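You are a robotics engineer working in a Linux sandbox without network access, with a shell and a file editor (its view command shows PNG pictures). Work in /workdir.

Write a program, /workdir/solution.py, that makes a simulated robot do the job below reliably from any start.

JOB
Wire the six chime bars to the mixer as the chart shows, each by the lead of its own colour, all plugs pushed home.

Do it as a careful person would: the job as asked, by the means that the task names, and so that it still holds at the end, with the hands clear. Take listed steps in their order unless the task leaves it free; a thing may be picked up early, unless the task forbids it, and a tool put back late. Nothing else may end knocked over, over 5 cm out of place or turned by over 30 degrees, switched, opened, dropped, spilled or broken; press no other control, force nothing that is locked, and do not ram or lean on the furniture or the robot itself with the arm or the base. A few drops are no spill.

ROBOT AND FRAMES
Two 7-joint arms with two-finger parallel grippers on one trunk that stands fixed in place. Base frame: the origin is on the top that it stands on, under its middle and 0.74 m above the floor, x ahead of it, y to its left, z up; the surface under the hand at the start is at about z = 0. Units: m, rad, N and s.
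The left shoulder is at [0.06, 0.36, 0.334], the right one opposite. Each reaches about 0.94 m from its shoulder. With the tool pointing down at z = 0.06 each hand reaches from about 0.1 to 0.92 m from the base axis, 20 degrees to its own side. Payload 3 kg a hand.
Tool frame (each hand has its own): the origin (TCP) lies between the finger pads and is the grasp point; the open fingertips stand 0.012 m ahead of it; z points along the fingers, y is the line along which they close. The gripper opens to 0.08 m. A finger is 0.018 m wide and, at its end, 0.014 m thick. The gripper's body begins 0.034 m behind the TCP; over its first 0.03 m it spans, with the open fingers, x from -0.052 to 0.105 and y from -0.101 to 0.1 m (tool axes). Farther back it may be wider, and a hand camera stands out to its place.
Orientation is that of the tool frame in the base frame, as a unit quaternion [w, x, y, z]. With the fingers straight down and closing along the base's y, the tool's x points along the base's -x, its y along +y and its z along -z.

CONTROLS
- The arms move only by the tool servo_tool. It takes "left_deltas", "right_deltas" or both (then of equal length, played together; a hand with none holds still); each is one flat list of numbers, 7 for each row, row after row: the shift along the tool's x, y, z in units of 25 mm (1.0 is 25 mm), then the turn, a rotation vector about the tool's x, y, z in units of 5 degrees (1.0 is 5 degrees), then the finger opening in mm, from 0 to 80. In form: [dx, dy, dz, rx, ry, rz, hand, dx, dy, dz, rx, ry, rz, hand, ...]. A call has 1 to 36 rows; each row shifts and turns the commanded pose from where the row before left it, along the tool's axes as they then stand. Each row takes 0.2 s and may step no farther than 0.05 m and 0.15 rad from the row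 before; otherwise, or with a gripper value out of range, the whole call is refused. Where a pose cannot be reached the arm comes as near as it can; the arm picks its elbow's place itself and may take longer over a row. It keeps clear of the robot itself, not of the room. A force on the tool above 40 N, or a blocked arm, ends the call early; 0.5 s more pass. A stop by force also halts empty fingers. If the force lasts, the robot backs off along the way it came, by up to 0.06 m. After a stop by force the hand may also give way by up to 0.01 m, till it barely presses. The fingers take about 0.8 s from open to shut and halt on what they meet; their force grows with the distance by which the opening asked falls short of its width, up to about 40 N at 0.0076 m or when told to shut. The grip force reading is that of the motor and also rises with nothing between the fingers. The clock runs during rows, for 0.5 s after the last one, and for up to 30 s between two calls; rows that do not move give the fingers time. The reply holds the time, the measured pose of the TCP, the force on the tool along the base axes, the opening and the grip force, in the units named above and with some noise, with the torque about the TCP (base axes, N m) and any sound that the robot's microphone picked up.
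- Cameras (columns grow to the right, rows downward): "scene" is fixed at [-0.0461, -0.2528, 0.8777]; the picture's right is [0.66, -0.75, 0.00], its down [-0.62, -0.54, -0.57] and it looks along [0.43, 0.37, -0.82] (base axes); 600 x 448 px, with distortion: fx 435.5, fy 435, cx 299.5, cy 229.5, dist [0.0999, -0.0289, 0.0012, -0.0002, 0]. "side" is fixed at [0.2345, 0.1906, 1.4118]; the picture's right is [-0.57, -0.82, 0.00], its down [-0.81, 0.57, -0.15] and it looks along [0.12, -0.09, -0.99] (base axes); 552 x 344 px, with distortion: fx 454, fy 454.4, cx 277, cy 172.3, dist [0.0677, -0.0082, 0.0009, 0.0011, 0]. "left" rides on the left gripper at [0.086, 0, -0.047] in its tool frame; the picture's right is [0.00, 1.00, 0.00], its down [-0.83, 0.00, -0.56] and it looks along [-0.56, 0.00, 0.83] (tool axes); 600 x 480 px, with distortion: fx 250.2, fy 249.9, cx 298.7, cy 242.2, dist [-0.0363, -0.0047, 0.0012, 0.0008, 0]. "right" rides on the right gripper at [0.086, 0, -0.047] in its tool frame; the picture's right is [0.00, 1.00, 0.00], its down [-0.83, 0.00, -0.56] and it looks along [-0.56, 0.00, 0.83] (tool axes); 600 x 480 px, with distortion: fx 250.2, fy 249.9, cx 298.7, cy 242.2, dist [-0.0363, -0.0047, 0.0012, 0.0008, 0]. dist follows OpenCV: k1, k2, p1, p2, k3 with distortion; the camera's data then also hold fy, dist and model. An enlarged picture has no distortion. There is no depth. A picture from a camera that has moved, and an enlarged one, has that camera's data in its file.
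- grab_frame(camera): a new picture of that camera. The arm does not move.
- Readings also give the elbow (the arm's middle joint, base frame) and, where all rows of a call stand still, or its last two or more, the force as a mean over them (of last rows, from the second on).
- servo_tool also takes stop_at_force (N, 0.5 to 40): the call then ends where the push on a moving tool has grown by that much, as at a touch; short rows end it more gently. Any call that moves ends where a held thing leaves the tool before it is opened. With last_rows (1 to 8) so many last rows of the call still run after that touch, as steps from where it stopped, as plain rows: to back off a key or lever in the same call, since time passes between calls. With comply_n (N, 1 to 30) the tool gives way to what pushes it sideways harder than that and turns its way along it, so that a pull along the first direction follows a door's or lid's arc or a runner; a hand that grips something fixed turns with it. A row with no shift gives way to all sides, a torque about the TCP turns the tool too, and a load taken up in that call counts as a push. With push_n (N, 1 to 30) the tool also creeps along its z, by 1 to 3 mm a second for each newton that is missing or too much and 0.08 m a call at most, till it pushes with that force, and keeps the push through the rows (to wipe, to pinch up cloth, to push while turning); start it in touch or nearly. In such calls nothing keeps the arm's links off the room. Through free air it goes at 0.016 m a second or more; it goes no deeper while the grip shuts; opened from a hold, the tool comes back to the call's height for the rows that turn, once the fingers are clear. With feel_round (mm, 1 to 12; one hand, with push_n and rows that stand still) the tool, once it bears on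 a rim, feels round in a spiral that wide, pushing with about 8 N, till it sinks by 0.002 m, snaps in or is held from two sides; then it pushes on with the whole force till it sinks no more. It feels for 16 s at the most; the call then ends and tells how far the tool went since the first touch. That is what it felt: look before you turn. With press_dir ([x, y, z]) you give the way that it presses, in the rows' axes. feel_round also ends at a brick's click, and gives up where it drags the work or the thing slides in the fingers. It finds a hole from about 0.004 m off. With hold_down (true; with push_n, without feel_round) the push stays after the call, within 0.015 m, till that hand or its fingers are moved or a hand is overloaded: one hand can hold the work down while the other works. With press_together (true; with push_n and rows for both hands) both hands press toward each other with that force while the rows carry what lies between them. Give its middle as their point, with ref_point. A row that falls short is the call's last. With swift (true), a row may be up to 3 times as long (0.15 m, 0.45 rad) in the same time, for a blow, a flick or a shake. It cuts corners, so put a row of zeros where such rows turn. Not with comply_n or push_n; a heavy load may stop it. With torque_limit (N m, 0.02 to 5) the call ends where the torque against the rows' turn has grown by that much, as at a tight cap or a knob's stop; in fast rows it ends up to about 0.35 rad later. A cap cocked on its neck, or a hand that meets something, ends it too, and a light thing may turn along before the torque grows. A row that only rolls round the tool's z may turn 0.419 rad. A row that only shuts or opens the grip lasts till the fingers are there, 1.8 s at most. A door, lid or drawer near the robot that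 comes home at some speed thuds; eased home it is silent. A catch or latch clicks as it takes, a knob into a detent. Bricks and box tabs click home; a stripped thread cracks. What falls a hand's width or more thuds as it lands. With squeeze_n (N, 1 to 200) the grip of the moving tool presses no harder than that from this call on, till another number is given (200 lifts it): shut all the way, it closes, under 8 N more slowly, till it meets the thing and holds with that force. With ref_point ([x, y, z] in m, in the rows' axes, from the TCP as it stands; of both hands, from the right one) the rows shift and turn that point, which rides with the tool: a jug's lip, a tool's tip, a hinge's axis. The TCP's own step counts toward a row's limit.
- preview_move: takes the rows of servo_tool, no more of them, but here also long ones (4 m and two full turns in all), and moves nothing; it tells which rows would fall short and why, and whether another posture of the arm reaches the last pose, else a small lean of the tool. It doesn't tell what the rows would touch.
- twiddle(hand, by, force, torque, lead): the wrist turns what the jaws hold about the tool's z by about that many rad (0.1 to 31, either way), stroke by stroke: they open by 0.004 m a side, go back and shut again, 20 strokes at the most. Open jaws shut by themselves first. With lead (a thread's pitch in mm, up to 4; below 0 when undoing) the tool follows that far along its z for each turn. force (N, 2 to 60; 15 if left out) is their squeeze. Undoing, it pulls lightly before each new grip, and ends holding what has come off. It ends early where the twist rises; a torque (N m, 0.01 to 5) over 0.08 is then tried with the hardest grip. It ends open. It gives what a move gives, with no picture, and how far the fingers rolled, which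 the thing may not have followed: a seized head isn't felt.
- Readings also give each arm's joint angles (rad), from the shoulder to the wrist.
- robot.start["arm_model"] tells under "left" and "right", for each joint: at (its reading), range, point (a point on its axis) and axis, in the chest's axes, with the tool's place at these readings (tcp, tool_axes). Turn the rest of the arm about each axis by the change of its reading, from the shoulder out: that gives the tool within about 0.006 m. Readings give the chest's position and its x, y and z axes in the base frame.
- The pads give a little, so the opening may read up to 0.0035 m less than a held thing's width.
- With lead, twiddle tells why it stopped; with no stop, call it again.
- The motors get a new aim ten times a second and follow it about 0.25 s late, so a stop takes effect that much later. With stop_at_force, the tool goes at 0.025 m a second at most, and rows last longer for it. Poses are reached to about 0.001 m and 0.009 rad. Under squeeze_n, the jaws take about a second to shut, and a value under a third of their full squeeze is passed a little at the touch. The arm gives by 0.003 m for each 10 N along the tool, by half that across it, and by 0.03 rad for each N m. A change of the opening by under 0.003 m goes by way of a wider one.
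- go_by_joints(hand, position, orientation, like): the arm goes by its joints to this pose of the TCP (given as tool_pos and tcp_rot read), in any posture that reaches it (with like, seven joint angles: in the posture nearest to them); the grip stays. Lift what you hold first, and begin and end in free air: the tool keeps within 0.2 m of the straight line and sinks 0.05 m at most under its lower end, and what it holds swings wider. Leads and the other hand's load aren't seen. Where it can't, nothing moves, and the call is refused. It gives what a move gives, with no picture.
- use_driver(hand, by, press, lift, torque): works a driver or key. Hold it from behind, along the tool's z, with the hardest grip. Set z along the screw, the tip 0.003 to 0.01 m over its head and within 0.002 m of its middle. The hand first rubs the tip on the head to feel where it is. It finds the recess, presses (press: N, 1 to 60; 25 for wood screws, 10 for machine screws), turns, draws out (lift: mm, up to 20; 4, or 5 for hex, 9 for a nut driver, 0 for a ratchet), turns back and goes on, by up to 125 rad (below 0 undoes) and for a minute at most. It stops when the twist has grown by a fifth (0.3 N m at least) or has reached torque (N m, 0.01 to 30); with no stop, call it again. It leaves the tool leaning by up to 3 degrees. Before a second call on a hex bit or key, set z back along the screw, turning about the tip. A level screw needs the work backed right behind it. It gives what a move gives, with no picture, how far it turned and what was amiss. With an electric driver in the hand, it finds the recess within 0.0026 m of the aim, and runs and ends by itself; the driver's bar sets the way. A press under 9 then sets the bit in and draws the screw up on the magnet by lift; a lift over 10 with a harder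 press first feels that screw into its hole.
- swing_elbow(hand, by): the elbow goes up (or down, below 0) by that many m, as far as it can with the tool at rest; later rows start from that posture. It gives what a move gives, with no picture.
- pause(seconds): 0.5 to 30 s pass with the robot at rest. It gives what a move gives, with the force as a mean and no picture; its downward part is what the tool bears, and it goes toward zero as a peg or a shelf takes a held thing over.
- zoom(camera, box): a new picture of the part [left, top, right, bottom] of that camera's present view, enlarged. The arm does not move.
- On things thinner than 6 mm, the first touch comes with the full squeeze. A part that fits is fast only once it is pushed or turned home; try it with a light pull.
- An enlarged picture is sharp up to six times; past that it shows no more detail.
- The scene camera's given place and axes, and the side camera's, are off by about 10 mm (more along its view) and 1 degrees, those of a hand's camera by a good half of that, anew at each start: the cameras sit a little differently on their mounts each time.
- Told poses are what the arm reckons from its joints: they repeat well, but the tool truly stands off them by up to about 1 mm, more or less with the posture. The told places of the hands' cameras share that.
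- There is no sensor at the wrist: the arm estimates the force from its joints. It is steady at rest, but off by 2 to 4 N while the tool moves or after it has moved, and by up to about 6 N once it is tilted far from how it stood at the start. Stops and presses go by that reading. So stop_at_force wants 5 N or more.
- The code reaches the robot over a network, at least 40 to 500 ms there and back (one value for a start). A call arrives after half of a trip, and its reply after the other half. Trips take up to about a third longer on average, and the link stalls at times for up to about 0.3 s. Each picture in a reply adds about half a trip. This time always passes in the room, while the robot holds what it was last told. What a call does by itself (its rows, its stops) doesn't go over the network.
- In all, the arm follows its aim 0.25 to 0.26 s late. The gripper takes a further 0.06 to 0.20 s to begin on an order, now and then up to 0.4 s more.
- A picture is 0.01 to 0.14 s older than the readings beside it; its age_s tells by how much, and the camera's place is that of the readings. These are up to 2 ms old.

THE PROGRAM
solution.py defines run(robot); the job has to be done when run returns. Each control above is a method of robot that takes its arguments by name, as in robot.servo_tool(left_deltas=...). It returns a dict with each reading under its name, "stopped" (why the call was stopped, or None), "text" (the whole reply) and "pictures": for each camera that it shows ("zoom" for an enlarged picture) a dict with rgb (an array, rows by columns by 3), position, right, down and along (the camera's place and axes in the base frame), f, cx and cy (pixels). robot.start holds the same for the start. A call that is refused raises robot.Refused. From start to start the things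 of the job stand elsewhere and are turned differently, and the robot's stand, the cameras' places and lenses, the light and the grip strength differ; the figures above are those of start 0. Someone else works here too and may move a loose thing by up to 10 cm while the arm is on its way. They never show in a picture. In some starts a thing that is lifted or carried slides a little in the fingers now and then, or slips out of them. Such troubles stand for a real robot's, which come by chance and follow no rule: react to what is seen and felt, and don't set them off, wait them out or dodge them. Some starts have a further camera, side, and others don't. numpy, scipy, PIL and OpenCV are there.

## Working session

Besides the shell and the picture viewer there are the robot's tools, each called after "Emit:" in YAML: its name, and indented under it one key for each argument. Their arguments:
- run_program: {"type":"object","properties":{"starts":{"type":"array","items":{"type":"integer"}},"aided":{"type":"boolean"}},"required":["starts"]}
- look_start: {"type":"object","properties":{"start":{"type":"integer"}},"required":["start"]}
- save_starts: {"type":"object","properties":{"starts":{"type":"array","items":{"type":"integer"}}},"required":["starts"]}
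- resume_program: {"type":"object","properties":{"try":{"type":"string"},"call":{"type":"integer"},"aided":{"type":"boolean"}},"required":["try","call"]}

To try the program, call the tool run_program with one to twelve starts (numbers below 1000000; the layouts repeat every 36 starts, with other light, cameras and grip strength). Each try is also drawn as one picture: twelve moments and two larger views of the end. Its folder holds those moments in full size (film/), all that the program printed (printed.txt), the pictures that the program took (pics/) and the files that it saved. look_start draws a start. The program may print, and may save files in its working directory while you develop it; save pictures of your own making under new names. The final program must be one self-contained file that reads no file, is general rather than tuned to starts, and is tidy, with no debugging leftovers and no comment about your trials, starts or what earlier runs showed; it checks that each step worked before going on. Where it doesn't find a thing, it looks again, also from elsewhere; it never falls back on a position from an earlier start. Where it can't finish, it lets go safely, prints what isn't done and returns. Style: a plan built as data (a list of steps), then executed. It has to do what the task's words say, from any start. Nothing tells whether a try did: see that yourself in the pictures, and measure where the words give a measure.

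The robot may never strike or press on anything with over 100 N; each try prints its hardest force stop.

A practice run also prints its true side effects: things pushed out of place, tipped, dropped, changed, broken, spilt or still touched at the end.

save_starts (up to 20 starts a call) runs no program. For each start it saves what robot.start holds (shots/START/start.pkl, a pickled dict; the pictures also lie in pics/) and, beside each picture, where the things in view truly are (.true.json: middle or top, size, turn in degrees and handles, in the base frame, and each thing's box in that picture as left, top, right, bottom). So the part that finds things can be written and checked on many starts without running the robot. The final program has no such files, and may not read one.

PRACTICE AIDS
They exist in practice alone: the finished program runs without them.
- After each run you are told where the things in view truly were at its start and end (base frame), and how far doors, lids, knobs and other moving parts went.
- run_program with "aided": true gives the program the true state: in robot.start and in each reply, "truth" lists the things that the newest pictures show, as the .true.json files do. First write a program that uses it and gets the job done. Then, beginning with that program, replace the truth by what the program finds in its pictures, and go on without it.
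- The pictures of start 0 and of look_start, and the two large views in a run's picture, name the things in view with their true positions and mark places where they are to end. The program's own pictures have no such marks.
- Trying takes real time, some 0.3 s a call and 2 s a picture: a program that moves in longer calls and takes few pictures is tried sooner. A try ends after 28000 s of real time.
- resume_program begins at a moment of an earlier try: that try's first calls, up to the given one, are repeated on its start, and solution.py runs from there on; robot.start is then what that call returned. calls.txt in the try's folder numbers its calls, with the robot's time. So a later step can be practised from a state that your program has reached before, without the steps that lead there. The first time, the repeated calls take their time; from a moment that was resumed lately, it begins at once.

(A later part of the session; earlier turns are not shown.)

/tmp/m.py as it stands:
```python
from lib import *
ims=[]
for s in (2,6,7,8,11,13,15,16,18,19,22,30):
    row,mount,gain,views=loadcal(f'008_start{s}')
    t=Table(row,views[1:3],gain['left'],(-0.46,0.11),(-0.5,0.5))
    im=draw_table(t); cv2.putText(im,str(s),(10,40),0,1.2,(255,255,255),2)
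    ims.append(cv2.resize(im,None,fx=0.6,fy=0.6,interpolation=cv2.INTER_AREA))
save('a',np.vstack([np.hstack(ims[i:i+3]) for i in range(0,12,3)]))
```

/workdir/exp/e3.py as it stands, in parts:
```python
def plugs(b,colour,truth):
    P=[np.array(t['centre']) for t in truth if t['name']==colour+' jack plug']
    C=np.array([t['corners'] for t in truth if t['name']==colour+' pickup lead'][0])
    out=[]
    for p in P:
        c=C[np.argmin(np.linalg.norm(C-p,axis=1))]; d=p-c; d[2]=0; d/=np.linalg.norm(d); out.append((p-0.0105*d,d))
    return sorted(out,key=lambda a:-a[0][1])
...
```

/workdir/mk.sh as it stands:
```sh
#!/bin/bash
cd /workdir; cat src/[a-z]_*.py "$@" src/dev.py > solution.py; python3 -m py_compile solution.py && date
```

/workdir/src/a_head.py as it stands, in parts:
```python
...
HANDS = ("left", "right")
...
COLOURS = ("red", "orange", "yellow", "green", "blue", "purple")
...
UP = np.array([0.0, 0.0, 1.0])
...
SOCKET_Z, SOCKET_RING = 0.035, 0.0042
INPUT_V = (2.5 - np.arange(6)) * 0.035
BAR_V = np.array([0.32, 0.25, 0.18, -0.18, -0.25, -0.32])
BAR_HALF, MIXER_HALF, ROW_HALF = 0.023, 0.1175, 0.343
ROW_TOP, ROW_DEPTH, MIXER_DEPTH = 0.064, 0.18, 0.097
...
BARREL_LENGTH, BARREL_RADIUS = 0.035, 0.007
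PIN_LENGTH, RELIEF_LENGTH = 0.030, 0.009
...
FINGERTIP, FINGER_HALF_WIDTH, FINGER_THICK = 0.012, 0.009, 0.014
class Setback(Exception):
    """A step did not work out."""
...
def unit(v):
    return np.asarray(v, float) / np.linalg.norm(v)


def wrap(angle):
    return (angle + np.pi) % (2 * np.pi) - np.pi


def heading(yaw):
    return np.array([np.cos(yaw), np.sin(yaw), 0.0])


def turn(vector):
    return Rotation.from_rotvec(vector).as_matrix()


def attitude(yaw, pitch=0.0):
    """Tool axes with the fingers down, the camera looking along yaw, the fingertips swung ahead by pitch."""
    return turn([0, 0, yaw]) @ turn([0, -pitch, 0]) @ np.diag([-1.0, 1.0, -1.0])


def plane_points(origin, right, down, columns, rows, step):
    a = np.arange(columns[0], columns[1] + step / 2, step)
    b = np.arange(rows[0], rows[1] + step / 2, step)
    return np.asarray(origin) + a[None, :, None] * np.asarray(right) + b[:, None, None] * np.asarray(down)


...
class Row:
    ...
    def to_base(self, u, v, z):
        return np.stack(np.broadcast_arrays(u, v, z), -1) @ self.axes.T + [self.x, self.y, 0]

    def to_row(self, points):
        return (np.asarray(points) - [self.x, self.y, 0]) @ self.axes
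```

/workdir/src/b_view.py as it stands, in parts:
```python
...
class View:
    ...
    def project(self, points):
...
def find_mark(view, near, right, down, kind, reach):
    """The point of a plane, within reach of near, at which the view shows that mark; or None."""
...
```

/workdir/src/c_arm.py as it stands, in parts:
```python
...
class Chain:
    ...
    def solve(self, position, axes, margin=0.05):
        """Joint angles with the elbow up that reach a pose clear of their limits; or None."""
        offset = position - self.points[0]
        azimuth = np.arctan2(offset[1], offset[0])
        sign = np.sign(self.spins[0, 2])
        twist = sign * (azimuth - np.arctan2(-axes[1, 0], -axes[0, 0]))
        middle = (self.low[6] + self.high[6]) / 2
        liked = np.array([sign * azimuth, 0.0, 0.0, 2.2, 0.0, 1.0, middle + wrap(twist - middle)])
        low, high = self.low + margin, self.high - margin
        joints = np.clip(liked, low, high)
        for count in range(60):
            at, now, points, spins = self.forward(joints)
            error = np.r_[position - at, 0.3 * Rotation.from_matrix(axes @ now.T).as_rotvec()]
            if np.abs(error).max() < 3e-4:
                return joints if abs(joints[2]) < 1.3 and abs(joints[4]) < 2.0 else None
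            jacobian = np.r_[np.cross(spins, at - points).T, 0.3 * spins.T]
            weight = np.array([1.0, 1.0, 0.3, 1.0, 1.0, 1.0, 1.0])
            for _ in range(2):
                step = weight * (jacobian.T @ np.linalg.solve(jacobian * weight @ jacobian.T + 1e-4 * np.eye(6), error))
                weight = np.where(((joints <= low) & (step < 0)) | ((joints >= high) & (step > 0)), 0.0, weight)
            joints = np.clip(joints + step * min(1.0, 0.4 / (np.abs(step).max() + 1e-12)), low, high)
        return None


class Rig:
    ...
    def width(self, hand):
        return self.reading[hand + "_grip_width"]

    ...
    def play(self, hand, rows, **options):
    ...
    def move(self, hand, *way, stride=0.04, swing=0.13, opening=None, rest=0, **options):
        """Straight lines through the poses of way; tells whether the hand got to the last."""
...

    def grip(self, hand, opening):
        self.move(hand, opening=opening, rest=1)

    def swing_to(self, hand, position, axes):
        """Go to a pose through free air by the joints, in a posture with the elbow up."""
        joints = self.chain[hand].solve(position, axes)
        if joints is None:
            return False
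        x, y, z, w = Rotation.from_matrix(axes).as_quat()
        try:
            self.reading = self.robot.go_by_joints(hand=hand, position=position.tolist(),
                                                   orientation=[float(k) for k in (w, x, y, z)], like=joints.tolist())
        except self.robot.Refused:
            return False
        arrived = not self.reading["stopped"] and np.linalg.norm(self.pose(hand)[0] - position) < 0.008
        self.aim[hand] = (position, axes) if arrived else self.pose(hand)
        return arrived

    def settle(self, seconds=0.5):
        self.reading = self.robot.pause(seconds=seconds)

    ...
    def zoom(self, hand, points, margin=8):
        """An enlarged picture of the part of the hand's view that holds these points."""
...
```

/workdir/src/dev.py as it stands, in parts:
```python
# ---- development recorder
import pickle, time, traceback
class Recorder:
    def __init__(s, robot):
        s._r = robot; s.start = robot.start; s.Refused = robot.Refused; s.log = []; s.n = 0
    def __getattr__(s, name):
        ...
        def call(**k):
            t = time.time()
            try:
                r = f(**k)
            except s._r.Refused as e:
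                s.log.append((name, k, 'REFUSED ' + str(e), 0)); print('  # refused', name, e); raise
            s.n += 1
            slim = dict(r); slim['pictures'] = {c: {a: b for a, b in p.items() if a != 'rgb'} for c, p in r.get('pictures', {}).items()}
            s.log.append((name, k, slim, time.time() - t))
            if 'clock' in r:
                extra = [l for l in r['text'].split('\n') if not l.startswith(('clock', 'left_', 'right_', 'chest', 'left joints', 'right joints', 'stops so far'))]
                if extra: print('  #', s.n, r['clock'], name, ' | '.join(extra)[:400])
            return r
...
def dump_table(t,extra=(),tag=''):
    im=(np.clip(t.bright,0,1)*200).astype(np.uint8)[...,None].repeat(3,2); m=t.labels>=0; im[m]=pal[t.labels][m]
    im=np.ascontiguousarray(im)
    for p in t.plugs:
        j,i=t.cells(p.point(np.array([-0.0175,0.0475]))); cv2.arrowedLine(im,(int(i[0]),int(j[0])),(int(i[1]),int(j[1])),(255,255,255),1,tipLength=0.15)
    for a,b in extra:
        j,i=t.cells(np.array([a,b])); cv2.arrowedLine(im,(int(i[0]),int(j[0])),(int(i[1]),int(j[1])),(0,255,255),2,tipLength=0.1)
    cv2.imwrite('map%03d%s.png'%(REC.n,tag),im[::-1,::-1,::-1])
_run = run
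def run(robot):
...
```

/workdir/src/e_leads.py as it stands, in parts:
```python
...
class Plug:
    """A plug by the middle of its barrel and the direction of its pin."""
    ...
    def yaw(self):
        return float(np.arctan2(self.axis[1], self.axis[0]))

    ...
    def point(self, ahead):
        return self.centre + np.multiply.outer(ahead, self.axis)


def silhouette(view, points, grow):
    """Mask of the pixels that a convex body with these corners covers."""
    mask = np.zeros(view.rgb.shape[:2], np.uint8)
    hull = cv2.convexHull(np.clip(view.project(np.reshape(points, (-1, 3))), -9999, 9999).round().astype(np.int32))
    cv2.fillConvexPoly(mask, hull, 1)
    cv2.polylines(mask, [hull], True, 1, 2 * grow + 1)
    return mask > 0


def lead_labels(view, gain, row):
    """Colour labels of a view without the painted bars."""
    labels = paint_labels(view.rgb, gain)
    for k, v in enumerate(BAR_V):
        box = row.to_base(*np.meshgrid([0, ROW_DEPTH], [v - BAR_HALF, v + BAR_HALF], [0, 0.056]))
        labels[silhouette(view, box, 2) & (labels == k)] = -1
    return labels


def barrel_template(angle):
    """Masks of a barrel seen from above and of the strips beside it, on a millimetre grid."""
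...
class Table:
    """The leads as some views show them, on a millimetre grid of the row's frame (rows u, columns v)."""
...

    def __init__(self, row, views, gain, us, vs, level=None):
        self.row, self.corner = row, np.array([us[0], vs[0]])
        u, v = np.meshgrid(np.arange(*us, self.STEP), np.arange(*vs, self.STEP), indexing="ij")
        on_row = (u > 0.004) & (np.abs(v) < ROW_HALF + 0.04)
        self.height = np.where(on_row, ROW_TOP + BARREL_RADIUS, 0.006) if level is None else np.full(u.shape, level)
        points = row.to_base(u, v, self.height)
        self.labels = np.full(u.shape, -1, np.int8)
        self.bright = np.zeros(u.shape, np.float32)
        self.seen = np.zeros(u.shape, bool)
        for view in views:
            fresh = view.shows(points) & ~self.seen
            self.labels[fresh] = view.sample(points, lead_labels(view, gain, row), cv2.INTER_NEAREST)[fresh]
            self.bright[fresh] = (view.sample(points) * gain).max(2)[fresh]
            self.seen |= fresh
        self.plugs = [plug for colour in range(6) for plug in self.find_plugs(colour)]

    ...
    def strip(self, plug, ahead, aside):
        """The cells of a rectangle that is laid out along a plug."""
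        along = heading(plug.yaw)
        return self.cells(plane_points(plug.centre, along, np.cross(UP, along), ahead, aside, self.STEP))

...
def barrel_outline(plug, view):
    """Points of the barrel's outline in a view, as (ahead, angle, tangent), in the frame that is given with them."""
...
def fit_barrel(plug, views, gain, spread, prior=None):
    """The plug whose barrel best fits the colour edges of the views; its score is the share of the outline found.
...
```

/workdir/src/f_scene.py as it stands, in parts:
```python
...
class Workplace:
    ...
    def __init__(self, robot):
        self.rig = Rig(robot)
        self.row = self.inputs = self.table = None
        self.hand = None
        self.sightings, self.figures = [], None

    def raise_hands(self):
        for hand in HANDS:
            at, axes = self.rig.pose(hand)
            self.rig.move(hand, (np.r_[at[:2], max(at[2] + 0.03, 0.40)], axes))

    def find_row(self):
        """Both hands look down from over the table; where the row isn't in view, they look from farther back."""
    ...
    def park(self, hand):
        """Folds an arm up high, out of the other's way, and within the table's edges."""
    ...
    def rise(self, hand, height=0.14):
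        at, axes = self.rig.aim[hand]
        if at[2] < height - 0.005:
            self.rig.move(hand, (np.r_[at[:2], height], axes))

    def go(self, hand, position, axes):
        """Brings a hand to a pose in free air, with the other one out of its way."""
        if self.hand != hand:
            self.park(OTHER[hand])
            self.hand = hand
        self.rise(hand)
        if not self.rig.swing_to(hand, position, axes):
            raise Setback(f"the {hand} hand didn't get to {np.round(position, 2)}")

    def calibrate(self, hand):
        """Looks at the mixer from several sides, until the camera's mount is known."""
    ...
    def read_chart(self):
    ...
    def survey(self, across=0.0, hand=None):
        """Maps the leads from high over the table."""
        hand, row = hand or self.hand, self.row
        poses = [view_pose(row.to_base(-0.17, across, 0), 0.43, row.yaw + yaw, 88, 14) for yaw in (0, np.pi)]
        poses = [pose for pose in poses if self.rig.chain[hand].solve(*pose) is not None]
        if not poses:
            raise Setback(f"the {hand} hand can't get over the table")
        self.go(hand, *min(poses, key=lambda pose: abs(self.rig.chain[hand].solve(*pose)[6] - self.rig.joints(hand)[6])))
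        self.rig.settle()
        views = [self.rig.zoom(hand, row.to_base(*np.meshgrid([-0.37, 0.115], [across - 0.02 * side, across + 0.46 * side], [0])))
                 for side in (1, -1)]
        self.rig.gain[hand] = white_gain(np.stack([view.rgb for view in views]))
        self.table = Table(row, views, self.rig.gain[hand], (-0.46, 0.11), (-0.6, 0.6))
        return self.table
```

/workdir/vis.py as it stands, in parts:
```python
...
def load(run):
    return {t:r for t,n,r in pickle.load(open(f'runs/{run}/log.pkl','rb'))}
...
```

View /workdir/view/a.png

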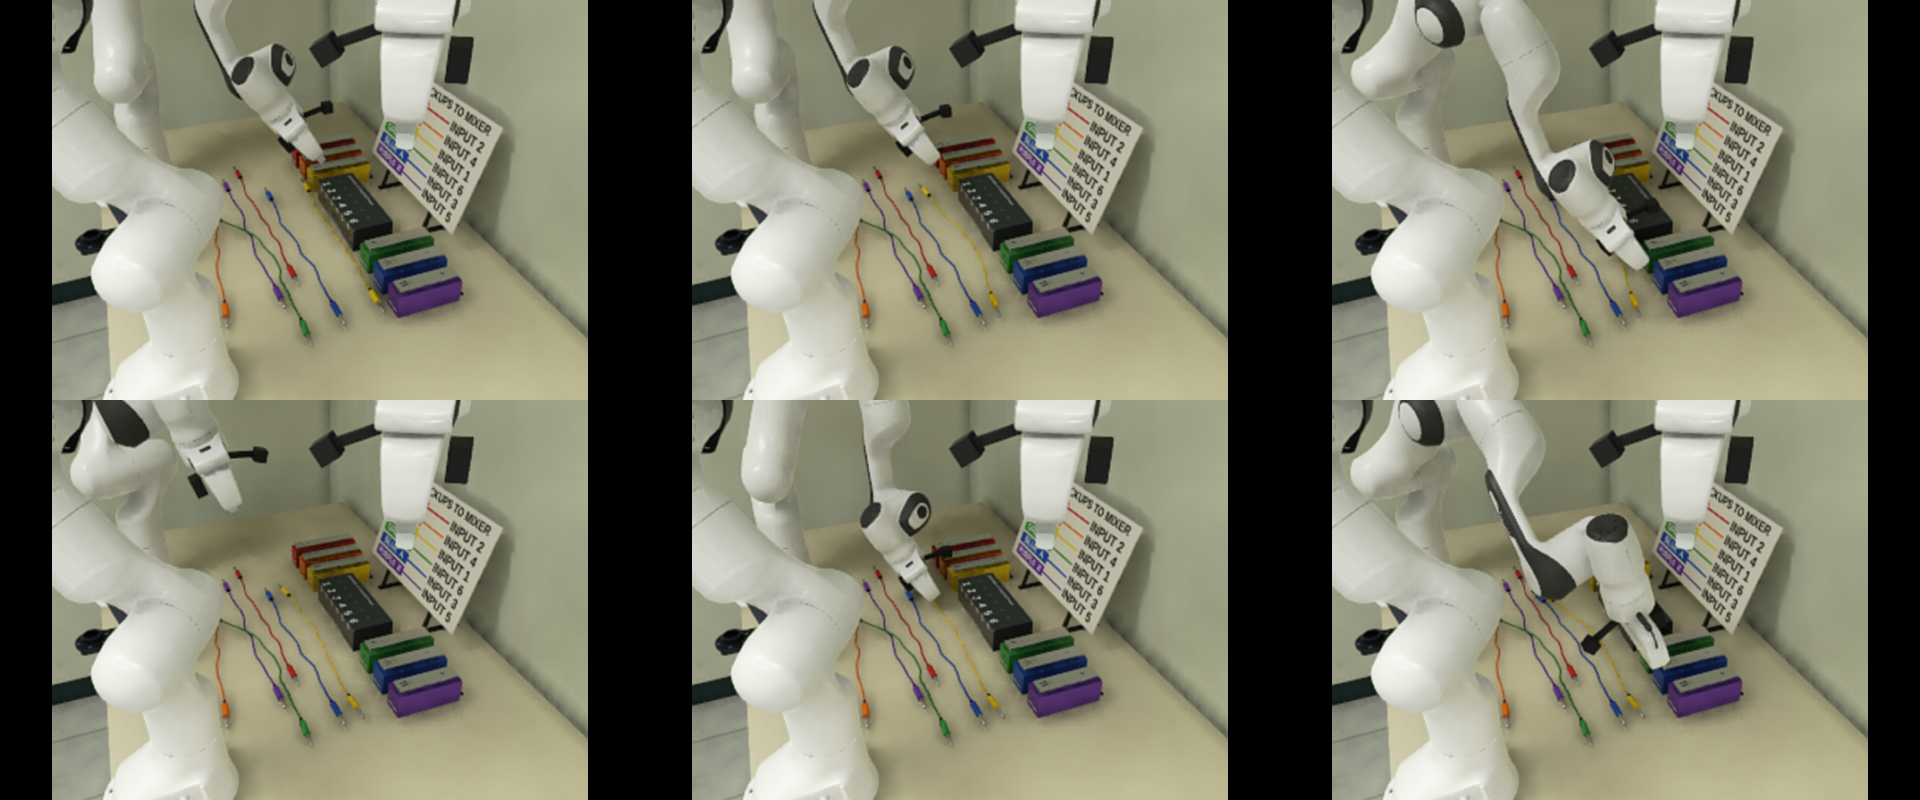

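```bash
cd /workdir && cat > py <<'E'
#!/bin/bash
cd /workdir; PYTHONPATH=/workdir:$PYTHONPATH exec python3 "$@"
E
chmod +x py; ./py /tmp/m.py
```

```text
Traceback (most recent call last):
  File "/tmp/m.py", line 4, in <module>
    row,mount,gain,views=loadcal(f'008_start{s}')
                         ~~~~~~~^^^^^^^^^^^^^^^^^
  File "/workdir/lib.py", line 9, in loadcal
    x,y,yaw,mount,gain,vs=pickle.load(open(f'/workdir/runs/{run}/cal.pkl','rb')); views=[]
                                      ~~~~^^^^^^^^^^^^^^^^^^^^^^^^^^^^^^^^^^^^^
FileNotFoundError: [Errno 2] No such file or directory: '/workdir/runs/008_start8/cal.pkl'
```

View /workdir/view/a.png

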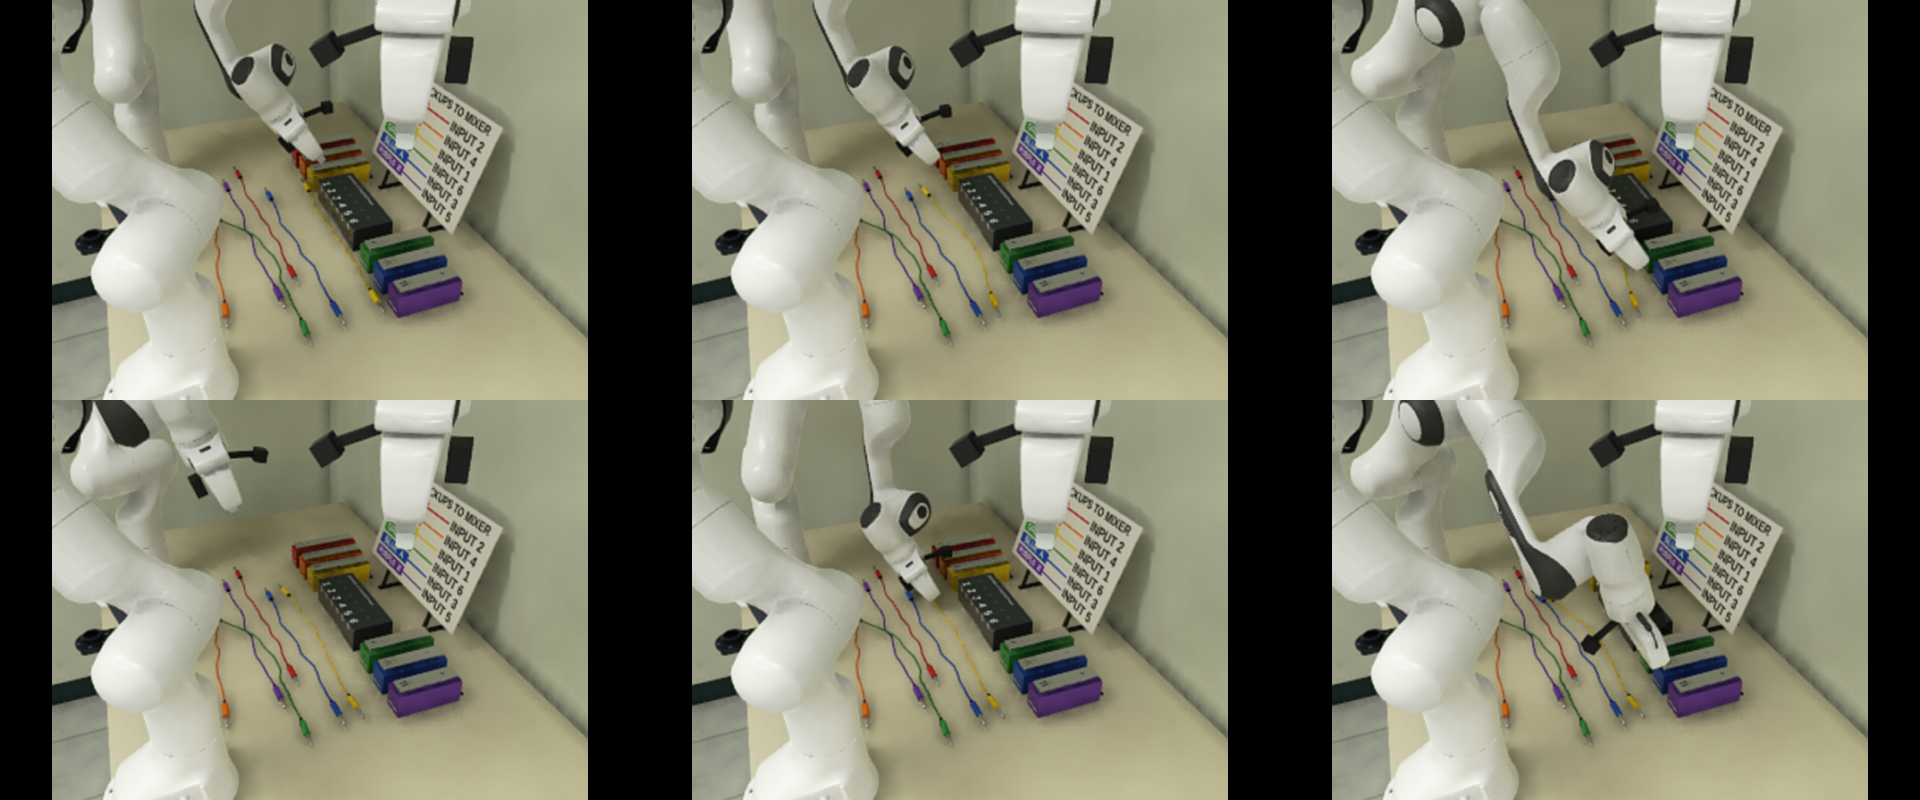

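```bash
cd /workdir && sed -i 's/(2,6,7,8,11/(2,6,7,24,11/' /tmp/m.py && ./py /tmp/m.py && echo ok
```

```text
ok
```

View /workdir/view/a.png

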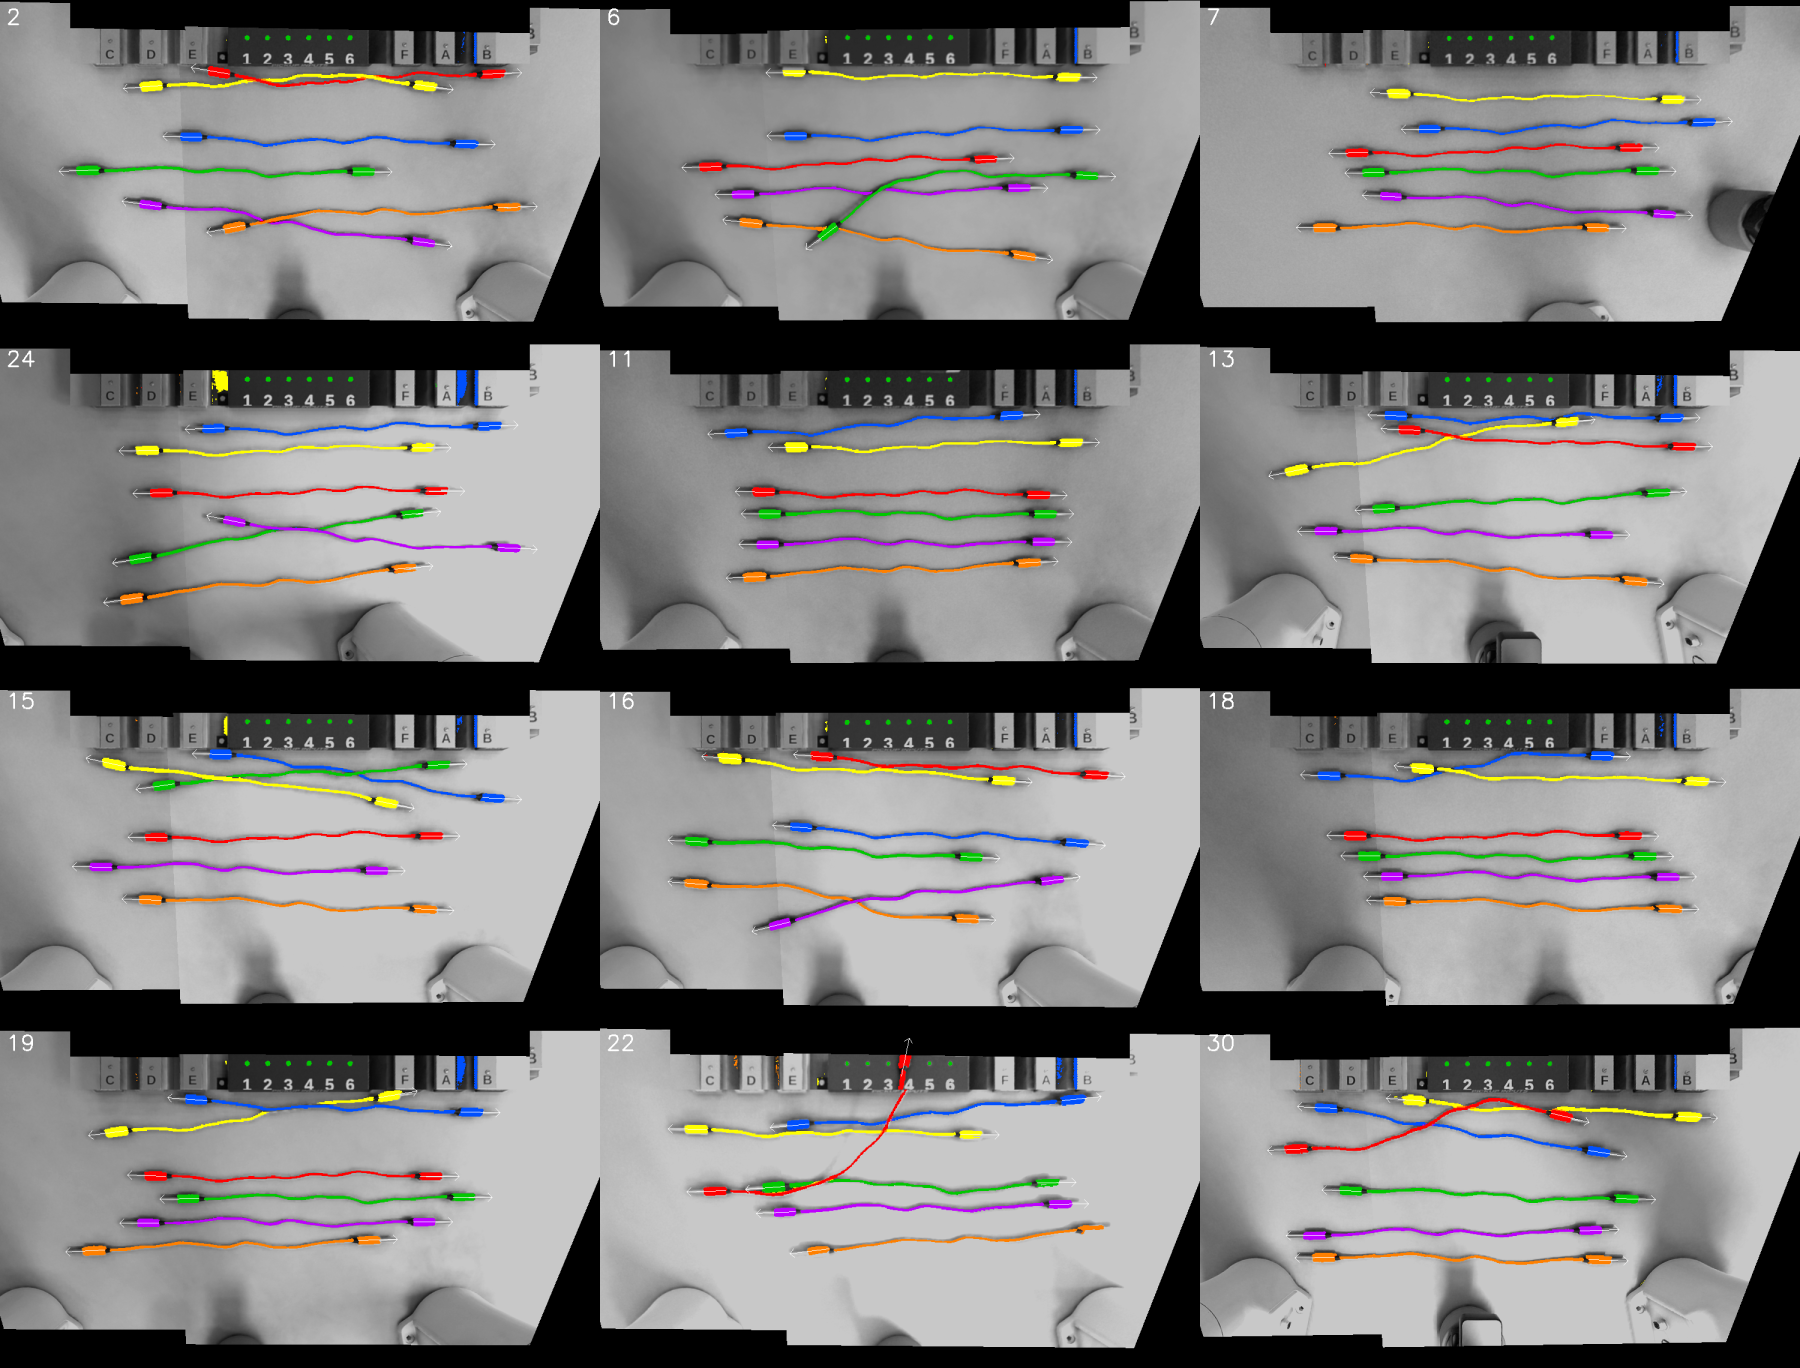

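```bash
cd /workdir && python3 - <<'E'
import re
p='src/c_arm.py'; s=open(p).read()
s=s.replace('''    def grip(self, hand, opening):
        self.move(hand, opening=opening, rest=1)
''','''    def grip(self, hand, opening):
        self.move(hand, opening=opening, rest=1)

    def arc(self, hand, goal, goal_axes):
        """Poses that lead round the shoulder to a goal, with the wrist turning the way that its joint allows."""
        chain, (at, axes) = self.chain[hand], self.aim[hand]
        joints = chain.solve(goal, goal_axes)
        if joints is None:
            raise Setback(f"the {hand} hand can't reach {np.round(goal, 2)}")
        shoulder = chain.points[0] * [1, 1, 0]
        start, end = (np.array([np.hypot(*p[:2]), np.arctan2(p[1], p[0]), p[2]]) for p in (at - shoulder, goal - shoulder))
        likely = end[1] - start[1] - np.sign(chain.spins[0, 2]) * (joints[6] - self.joints(hand)[6])
        swing = likely + wrap(yaw_of(goal_axes) - yaw_of(axes) - likely)
        tilt = Rotation.from_matrix((turn(swing * UP) @ axes).T @ goal_axes).as_rotvec()
        way = []
        for t in np.linspace(0, 1, 2 + int(max(np.linalg.norm(goal - at) / 0.08, abs(swing) / 0.38)))[1:]:
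            radius, azimuth, height = start + t * (end - start)
            way.append((shoulder + radius * heading(azimuth) + height * UP, turn(t * swing * UP) @ axes @ turn(t * tilt)))
        return way
''')
s=s.replace("np.arctan2(-axes[1, 0], -axes[0, 0]))","yaw_of(axes))")
open(p,'w').write(s)
p='src/a_head.py'; s=open(p).read()
s=s.replace('''def plane_points(''','''def yaw_of(axes):
    return np.arctan2(-axes[1, 0], -axes[0, 0])


def plane_points(''')
open(p,'w').write(s)
p='src/e_leads.py'; s=open(p).read()
s=s.replace('''        return self.centre + np.multiply.outer(ahead, self.axis)
''','''        return self.centre + np.multiply.outer(ahead, self.axis)

    def corners(self, back, front, half):
        """The corners of a box round a stretch of the plug's axis."""
        aside = unit(np.cross(UP, self.axis))
        return np.array([self.point(s) + a * aside + b * np.cross(self.axis, aside)
                         for s in (back, front) for a in (-half, half) for b in (-half, half)])

    def into(self, pose):
        """The plug in the tool frame of a pose."""
        return replace(self, centre=(self.centre - pose[0]) @ pose[1], axis=self.axis @ pose[1])

    def out_of(self, pose):
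        """A plug of the tool frame in the base frame."""
        return replace(self, centre=pose[0] + pose[1] @ self.centre, axis=pose[1] @ self.axis)
''')
s=s.replace('''def lead_labels(view, gain, row):
    """Colour labels of a view without the painted bars."""''','''def lead_labels(view, gain, row, seated):
    """Colour labels of a view without the painted bars and the seated plugs."""''')
s=s.replace('''(labels == k)] = -1
    return labels
''','''(labels == k)] = -1
    for plug in seated:
        labels[silhouette(view, plug.corners(-0.02, 0.018, 0.008), 2) & (labels == plug.colour)] = -1
    return labels
''')
s=s.replace("def __init__(self, row, views, gain, us, vs, level=None):","def __init__(self, row, views, gain, seated, us, vs, level=None):")
s=s.replace("lead_labels(view, gain, row), cv2","lead_labels(view, gain, row, seated), cv2")
open(p,'w').write(s)
p='src/f_scene.py'; s=open(p).read()
s=s.replace("self.rig.gain[hand], (-0.46, 0.11), (-0.6, 0.6))","self.rig.gain[hand], self.seated.values(), (-0.46, 0.11), (-0.68, 0.68))")
s=s.replace("self.sightings, self.figures = [], None","self.sightings, self.seated = [], {}")
s=s.replace('''        if not self.rig.swing_to(hand, position, axes):
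            raise''','''        if not (self.rig.swing_to(hand, position, axes) or self.rig.move(hand, *self.rig.arc(hand, position, axes))):
            raise''')
open(p,'w').write(s)
E
cat > src/g_room.py <<'E'


# ---------------------------------------------------------------- room for the hand

HAND_BODY = np.array(
    [(x, y, z) for y in np.linspace(-0.101, 0.101, 27)
     for x, z in ((-0.033, -0.064), (-0.03, -0.048), (-0.026, -0.034), (0, -0.034), (0.026, -0.034), (0.03, -0.048), (0.033, -0.064))]
    + [(x, y, z) for y in np.linspace(-0.03, 0.03, 5)
       for x, z in ((-0.055, -0.065), (-0.055, -0.05), (-0.04, -0.05), (0.06, -0.04), (0.085, -0.034), (0.108, -0.04))])
ROW_BOXES = np.array([[(0, -MIXER_HALF, -1), (MIXER_DEPTH, MIXER_HALF, ROW_TOP)]]
                     + [[(0, v - BAR_HALF, -1), (ROW_DEPTH, v + BAR_HALF, ROW_TOP)] for v in BAR_V])


def finger_points(opening):
    """Points on the fingers' edges, in the tool frame."""
    return np.array([(x, side * (opening / 2 + y), z) for x in (-FINGER_HALF_WIDTH, FINGER_HALF_WIDTH) for side in (-1, 1)
                     for y in (0, FINGER_THICK) for z in (FINGERTIP, 0, -0.012, -0.024)])


def row_distance(row, points):
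    """How near the points come to the mixer and the bars."""
    points = row.to_row(points)[:, None]
    outside = np.maximum(ROW_BOXES[:, 0] - points, points - ROW_BOXES[:, 1])
    return (np.linalg.norm(np.maximum(outside, 0), axis=2) + np.minimum(outside.max(2), 0)).min()


def clear_of_row(row, pose, opening):
    body, fingers = (pose[0] + points @ pose[1].T for points in (HAND_BODY, finger_points(opening)))
    return body[:, 2].min() > 0.017 and row_distance(row, body) > 0.003 and row_distance(row, fingers) > 0.001


def clear_of_robot(rig, hand, pose):
    """Whether the hand, in that pose, has room beside the trunk and the arms' bases, and is within reach."""
    body = (pose[0] + HAND_BODY @ pose[1].T)[:, :2]
    wrist = (pose[0] - 0.2 * pose[1][:, 2])[:2]
    posts = [(rig.chain[h].points[0, :2], 0.085) for h in HANDS] + [(np.array(rig.reading["chest position"][:2]), 0.06)]
    return (all(np.linalg.norm(body - at, axis=1).min() > radius + 0.015 and np.linalg.norm(wrist - at) > radius + 0.075
                for at, radius in posts)
            and 0.25 < np.linalg.norm(wrist - rig.chain[hand].points[0, :2]) < 0.8)


@dataclass
class Grip:
    """A way to take a plug: the hand's pose and opening, and how awkward that is."""
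    pose: tuple
    opening: float
    cost: float


def plug_spine(plug):
    """Points along a plug, with its radius at each."""
    ahead = np.arange(-BARREL_LENGTH / 2 - RELIEF_LENGTH, BARREL_LENGTH / 2 + PIN_LENGTH, 0.002)
    return plug.point(ahead), np.where(np.abs(ahead) < BARREL_LENGTH / 2, BARREL_RADIUS, 0.004)


def gap_to_plugs(plugs, origin, yaw, ahead, aside):
    """How far the plugs keep from a rectangle that is laid out from origin along yaw."""
    gap = 1.0
    for plug in plugs:
        if np.linalg.norm((plug.centre - origin)[:2]) < 0.3:
            points, radii = plug_spine(plug)
            flat = ((points - origin) @ turn(yaw * UP))[:, :2]
            outside = np.maximum(np.array([ahead[0], aside[0]]) - flat, flat - np.array([ahead[1], aside[1]]))
            gap = min(gap, (np.linalg.norm(np.maximum(outside, 0), axis=1) - radii).min())
    return gap


def find_grips(table, plug, others):
    """The grips that leave room for the fingers beside a plug and for the hand beside the row, the best first."""
    floor = ROW_TOP if plug.centre[2] > ROW_TOP else 0.0
    others = [other for other in others if other.centre[2] > floor]
    grips = []
    for shift in (-0.005, -0.009, -0.001, -0.013, 0.003):
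        span = (shift - FINGER_HALF_WIDTH - 0.001, shift + FINGER_HALF_WIDTH + 0.001)
        on_top = table.labels[table.strip(plug, span, (-0.003, 0.003))]
        if np.sum((on_top >= 0) & (on_top != plug.colour)) > 12:
            continue
        for opening in (0.024, 0.019):
            outer = opening / 2 + FINGER_THICK
            gap = gap_to_plugs(others, plug.centre, plug.yaw, span, (-outer, outer))
            if gap < -0.001:
                continue
            cables = sum(np.sum(table.labels[table.strip(plug, span, aside)] >= 0)
                         for aside in ((-outer - 0.001, -0.0095), (0.0095, outer + 0.001)))
            tips = max(floor + (0.0052 if cables > 10 else 0.002), plug.point(shift)[2] - 0.005)
            for lean in (0.0, 0.12, 0.24):
                pitch = lean + (np.clip(plug.rise, -0.3, 0.3) if abs(plug.rise) > 0.1 else 0.0)
                axes = attitude(plug.yaw, pitch)
                at = plug.point(shift) * [1, 1, 0] + (tips + FINGER_HALF_WIDTH * abs(np.sin(pitch))) * UP - FINGERTIP * axes[:, 2]
                if clear_of_row(table.row, (at, axes), opening):
                    cost = abs(shift + 0.005) / 0.008 + (cables > 10) + 0.4 * (opening < 0.02) + 4 * lean + max(0, 1 - gap / 0.002)
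                    grips.append(Grip((at, axes), opening, cost))
                    break
    return sorted(grips, key=lambda grip: grip.cost)
E
cat > src/i_plug.py <<'E'


# ---------------------------------------------------------------- plugging in

@dataclass(frozen=True)
class Socket:
    """A socket in the front of the row, and the colour of the lead that belongs in it."""
    colour: int
    v: float
    name: str

    def mouth(self, row):
        return row.to_base(0.0, self.v, SOCKET_Z)

    def plug(self, row, gap=0.0):
        """Its plug, with the barrel that far from the front."""
        return Plug(self.colour, row.to_base(-gap - BARREL_LENGTH / 2, self.v, SOCKET_Z), heading(row.yaw))


def holding_pose(held, goal):
    """The tool pose that brings a held plug to where goal lies."""
    level = attitude(goal.yaw)
    pin = level @ held.axis
    axes = turn(np.cross(pin, goal.axis) / np.sinc(np.arccos(min(1.0, pin @ goal.axis)) / np.pi)) @ level
    return goal.centre - axes @ held.centre, axes


def raised(pose, height):
    return np.r_[pose[0][:2], height], pose[1]


class Plugger(Workplace):
    """Takes plugs and pushes them into sockets."""

    def can_reach(self, hand, pose):
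        return clear_of_robot(self.rig, hand, pose) and self.rig.chain[hand].solve(*pose) is not None

    def hands_for(self, *poses):
        """The hands that can take all these poses, the one with the easier reach first."""
        def strain(hand):
            return max(abs(np.linalg.norm((pose[0] - self.rig.chain[hand].points[0])[:2]) - 0.42) for pose in poses)

        return [hand for hand in sorted(HANDS, key=strain) if all(self.can_reach(hand, pose) for pose in poses)]

    def look_closely(self, hand, plug):
        """Looks at a plug from two heights; gives the plug and a map of what lies round it."""
        rig, gain = self.rig, self.rig.gain[hand]
        self.go(hand, plug.centre + 0.18 * UP, attitude(plug.yaw))
        rig.settle()
        high = rig.zoom(hand, plug.corners(-0.07, 0.07, 0.05))
        u, v, z = self.row.to_row(plug.centre)
        table = Table(self.row, [high], gain, self.seated.values(), (u - 0.1, u + 0.1), (v - 0.1, v + 0.1), z - 0.001)
        same = [p for p in table.plugs if p.colour == plug.colour and np.linalg.norm(p.centre - plug.centre) < 0.03]
        if not same or same[0].axis @ plug.axis < 0.8:
            raise Setback(f"the {COLOURS[plug.colour]} plug isn't where it was seen")
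        table.plugs.remove(same[0])
        plug = fit_barrel(same[0], [high], gain, [0.004, 0.003, 0.004, 0.1, 0.1])
        rig.move(hand, (plug.point(-0.005) + 0.07 * UP, attitude(plug.yaw)), opening=24, rest=2)
        low = rig.zoom(hand, plug.corners(-0.03, 0.03, 0.015))
        plug = fit_barrel(plug, [high, low], gain, [0.004, 0.003, 0.004, 0.1, 0.1])
        DBG('close', plug, [high, low])
        if plug.score < 0.4:
            raise Setback(f"the {COLOURS[plug.colour]} plug can't be made out")
        return plug, table

    def pick(self, hand, plug):
        """Takes a plug up from where it lies; gives its place in the tool frame."""
        rig = self.rig
        plug, table = self.look_closely(hand, plug)
        grips = find_grips(table, plug, table.plugs)
        if not grips:
            raise Setback(f"no room for the fingers at the {COLOURS[plug.colour]} plug")
        (at, axes), opening = grips[0].pose, grips[0].opening
        print('  grip', np.round(at, 4), opening, round(grips[0].cost, 2))
        rig.move(hand, (at + 0.02 * UP, axes), opening=1000 * opening, rest=1)
        if not rig.move(hand, (at, axes), stride=0.005, stop_at_force=8):
            if rig.pose(hand)[0][2] - FINGERTIP > plug.centre[2] - 0.001:
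                raise Setback(f"the fingers didn't get down beside the {COLOURS[plug.colour]} plug")
        rig.move(hand, opening=0, rest=4)
        held = plug.into(rig.pose(hand))
        self.check_hold(hand)
        rig.move(hand, raised(rig.aim[hand], max(0.092, at[2] + 0.03)), stride=0.015)
        return replace(held, centre=held.centre * [1, 0, 1], axis=unit(held.axis * [1, 0, 1]))

    def check_hold(self, hand):
        if not 0.0105 < self.rig.width(hand) < 0.015:
            raise Setback(f"the fingers hold no plug: they are {1000 * self.rig.width(hand):.1f} mm apart")

    def measure_held(self, hand, held, also=()):
        """Where the plug now sits in the fingers, and the picture that shows it."""
        self.check_hold(hand)
        pose = self.rig.pose(hand)
        plug = held.out_of(pose)
        view = self.rig.zoom(hand, np.r_[plug.corners(-0.03, 0.055, 0.012), np.reshape(also, (-1, 3))])
        fits = [fit_barrel(replace(plug, centre=plug.point(slide)), [view], self.rig.gain[hand], [0.006, 0.0006, 0.003, 0.015, 0.12], plug)
                for slide in (0, -0.008, 0.008)]
        best = max(fits, key=lambda fit: fit.score)
        DBG('held', best, [view], pose)
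        return best.into(pose), view

    def insert(self, hand, held, socket):
        rig, row = self.rig, self.row
        way = rig.arc(hand, *raised(holding_pose(held, socket.plug(row, PIN_LENGTH + 0.025)), 0.092))
        if not rig.move(hand, *way, stride=0.025, swing=0.1):
            raise Setback("the plug didn't get to its socket")
        held, _ = self.measure_held(hand, held)
        rig.move(hand, holding_pose(held, socket.plug(row, PIN_LENGTH + 0.025)), stride=0.015, rest=2)
        held, view = self.measure_held(hand, held, socket.plug(row).corners(0.017, 0.018, 0.012))
        kind = "ring" if abs(socket.v) < MIXER_HALF else "hole"
        mouth = find_mark(view, socket.mouth(row), row.axes[:, 1], UP, kind, 0.005)
        off = np.zeros(3) if mouth is None else mouth - socket.mouth(row)
        print('  mouth', None if mouth is None else np.round(1000 * off @ row.axes, 1))
        at, axes = holding_pose(held, socket.plug(row, PIN_LENGTH + 0.002))
        rig.move(hand, (at + off, axes), stride=0.005, stop_at_force=10)
        rig.play(hand, [[0] * 7], push_n=20, feel_round=4, press_dir=held.axis.tolist())
        rig.aim[hand] = rig.pose(hand)
        gap = -row.to_row(held.out_of(rig.pose(hand)).point(BARREL_LENGTH / 2))[0]
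        print('  gap %.4f' % gap, np.round(1000 * (rig.pose(hand)[0] - at - off) @ row.axes, 1))
        rig.move(hand, opening=21, rest=2)
        rig.move(hand, raised(rig.aim[hand], 0.11), stride=0.015, rest=2)
        view = rig.zoom(hand, socket.plug(row).corners(-0.05, 0.03, 0.02))
        plug = fit_barrel(socket.plug(row), [view], rig.gain[hand], [0.005, 0.001, 0.001, 0.03, 0.03])
        DBG('seated', plug, [view])
        print('  seated', np.round(1000 * (plug.centre - socket.plug(row).centre) @ row.axes, 1), round(plug.score, 2))
        if gap > 0.003:
            raise Setback("the plug didn't go in")
        self.seated[socket] = socket.plug(row)
E
python3 - <<'E'
p='/workdir/src/dev.py'; s=open(p).read()
s=s.replace("_run = run",'''def DBG(tag,plug,views,pose=None):
    ims=[]
    for v in views:
        im=v.rgb.copy()
        for x,y in v.project(barrel_outline(plug,v)[0]): cv2.circle(im,(int(round(x)),int(round(y))),2,(255,255,255),-1)
        x,y=v.project(plug.point(0.0475)); cv2.drawMarker(im,(int(round(x)),int(round(y))),(0,255,255),0,12,1)
        ims.append(cv2.resize(im,(500,400)))
    cv2.imwrite('dbg%03d_%s.jpg'%(REC.n,tag),np.hstack(ims)[...,::-1])
    pickle.dump((plug.__dict__,[v.__dict__ for v in views],pose),open('dbg%03d_%s.pkl'%(REC.n,tag),'wb'))
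    p=plug if pose is None else plug.into(pose)
    print('  %d %s %s'%(REC.n,tag,COLOURS[p.colour]),np.round(1000*p.centre,1),np.round(p.axis,3),'score %.2f'%p.score)
_run = run''')
s=s.replace("if extra: print(","if extra and VERBOSE: print(").replace("import pickle, time, traceback","import pickle, time, traceback\nVERBOSE = True")
open(p,'w').write(s)
E
cat > exp/e7.py <<'E'
def run(robot):
    w=Plugger(robot); w.raise_hands(); w.find_row(); w.calibrate('right'); w.calibrate('left'); w.read_chart()
    rig,row=w.rig,w.row
    print(w.inputs)
    mixer_first=int(abs(robot.start['left_tool_pos'][0])*1e4)%2==0
    print('mixer first',mixer_first)
    t=w.survey(); dump_table(t)
    order=sorted(range(6),key=lambda c:-np.mean([row.to_row(p.centre)[0] for p in t.plugs if p.colour==c]))
    order=[c for c in order if all(find_grips(t,p,[q for q in t.plugs if q is not p]) for p in t.plugs if p.colour==c)]
    print([COLOURS[c] for c in order])
    for c in order:
        socks=[Socket(c,INPUT_V[w.inputs[COLOURS[c]]],'input'),Socket(c,BAR_V[c],'bar')]
        if not mixer_first: socks=socks[::-1]
        for k,s in enumerate(socks):
            ps=[p for p in t.plugs if p.colour==c]
            print(COLOURS[c],s.name,[np.round(row.to_row(p.centre),3) for p in ps])
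            if not ps: continue
            p=max(ps,key=lambda p:row.to_row(p.centre)[1]*np.sign(s.v-socks[1-k].v))
            g=find_grips(t,p,[q for q in t.plugs if q is not p])
            if not g: print('no grip'); break
            nominal=Plug(c,np.array([-0.005,0,0.007]),np.array([-1.,0,0]))
            hs=w.hands_for(g[0].pose,holding_pose(nominal,s.plug(row,0.055)))
            if not hs: print('no hand'); break
            h=hs[0]; print(' ',h)
            try:
                held=w.pick(h,p); w.insert(h,held,s)
            except Setback as e:
                print('SETBACK',e); rig.grip(h,30); w.rise(h)
            t=w.survey(); dump_table(t)
    for h in HANDS: w.park(h)
E
./mk.sh exp/e7.py; ./py - <<'E'
from lib import *
for s in (0,1,3,4,5,7,9,10,11,12,14,17,18,24):
    st=start(s); print(s,int(abs(st['left_tool_pos'][0])*1e4)%2==0, pickle.load(open('rows.pkl','rb'))[s])
E
```

```text
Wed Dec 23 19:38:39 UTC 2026
0 False (np.float64(0.4459999999999998), np.float64(0.10400000000000041), np.float64(0.030000000000000776))
1 True (np.float64(0.4009999999999998), np.float64(0.05000000000000037), np.float64(8.049116928532385e-16))
3 True (np.float64(0.4549999999999998), np.float64(-0.1419999999999998), np.float64(-0.00999999999999919))
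4 False (np.float64(0.4519999999999998), np.float64(0.10400000000000041), np.float64(0.010000000000000814))
5 False (np.float64(0.48199999999999976), np.float64(0.017000000000000345), np.float64(8.049116928532385e-16))
7 False (np.float64(0.48499999999999976), np.float64(0.09200000000000039), np.float64(-0.7999999999999998))
9 False (np.float64(0.4579999999999998), np.float64(0.005000000000000331), np.float64(-0.00999999999999919))
10 True (np.float64(0.4579999999999998), np.float64(0.017000000000000345), np.float64(-0.00999999999999919))
11 True (np.float64(0.4519999999999998), np.float64(-0.003999999999999684), np.float64(8.049116928532385e-16))
12 False (np.float64(0.47899999999999976), np.float64(0.08300000000000039), np.float64(0.010000000000000883))
14 False (np.float64(0.47599999999999976), np.float64(0.011000000000000329), np.float64(-0.00999999999999919))
17 True (np.float64(0.46999999999999975), np.float64(0.014000000000000332), np.float64(8.049116928532385e-16))
18 True (np.float64(0.46099999999999974), np.float64(0.10400000000000041), np.float64(8.049116928532385e-16))
24 True (np.float64(0.4309999999999998), np.float64(-0.19899999999999984), np.float64(0.010000000000000814))
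```

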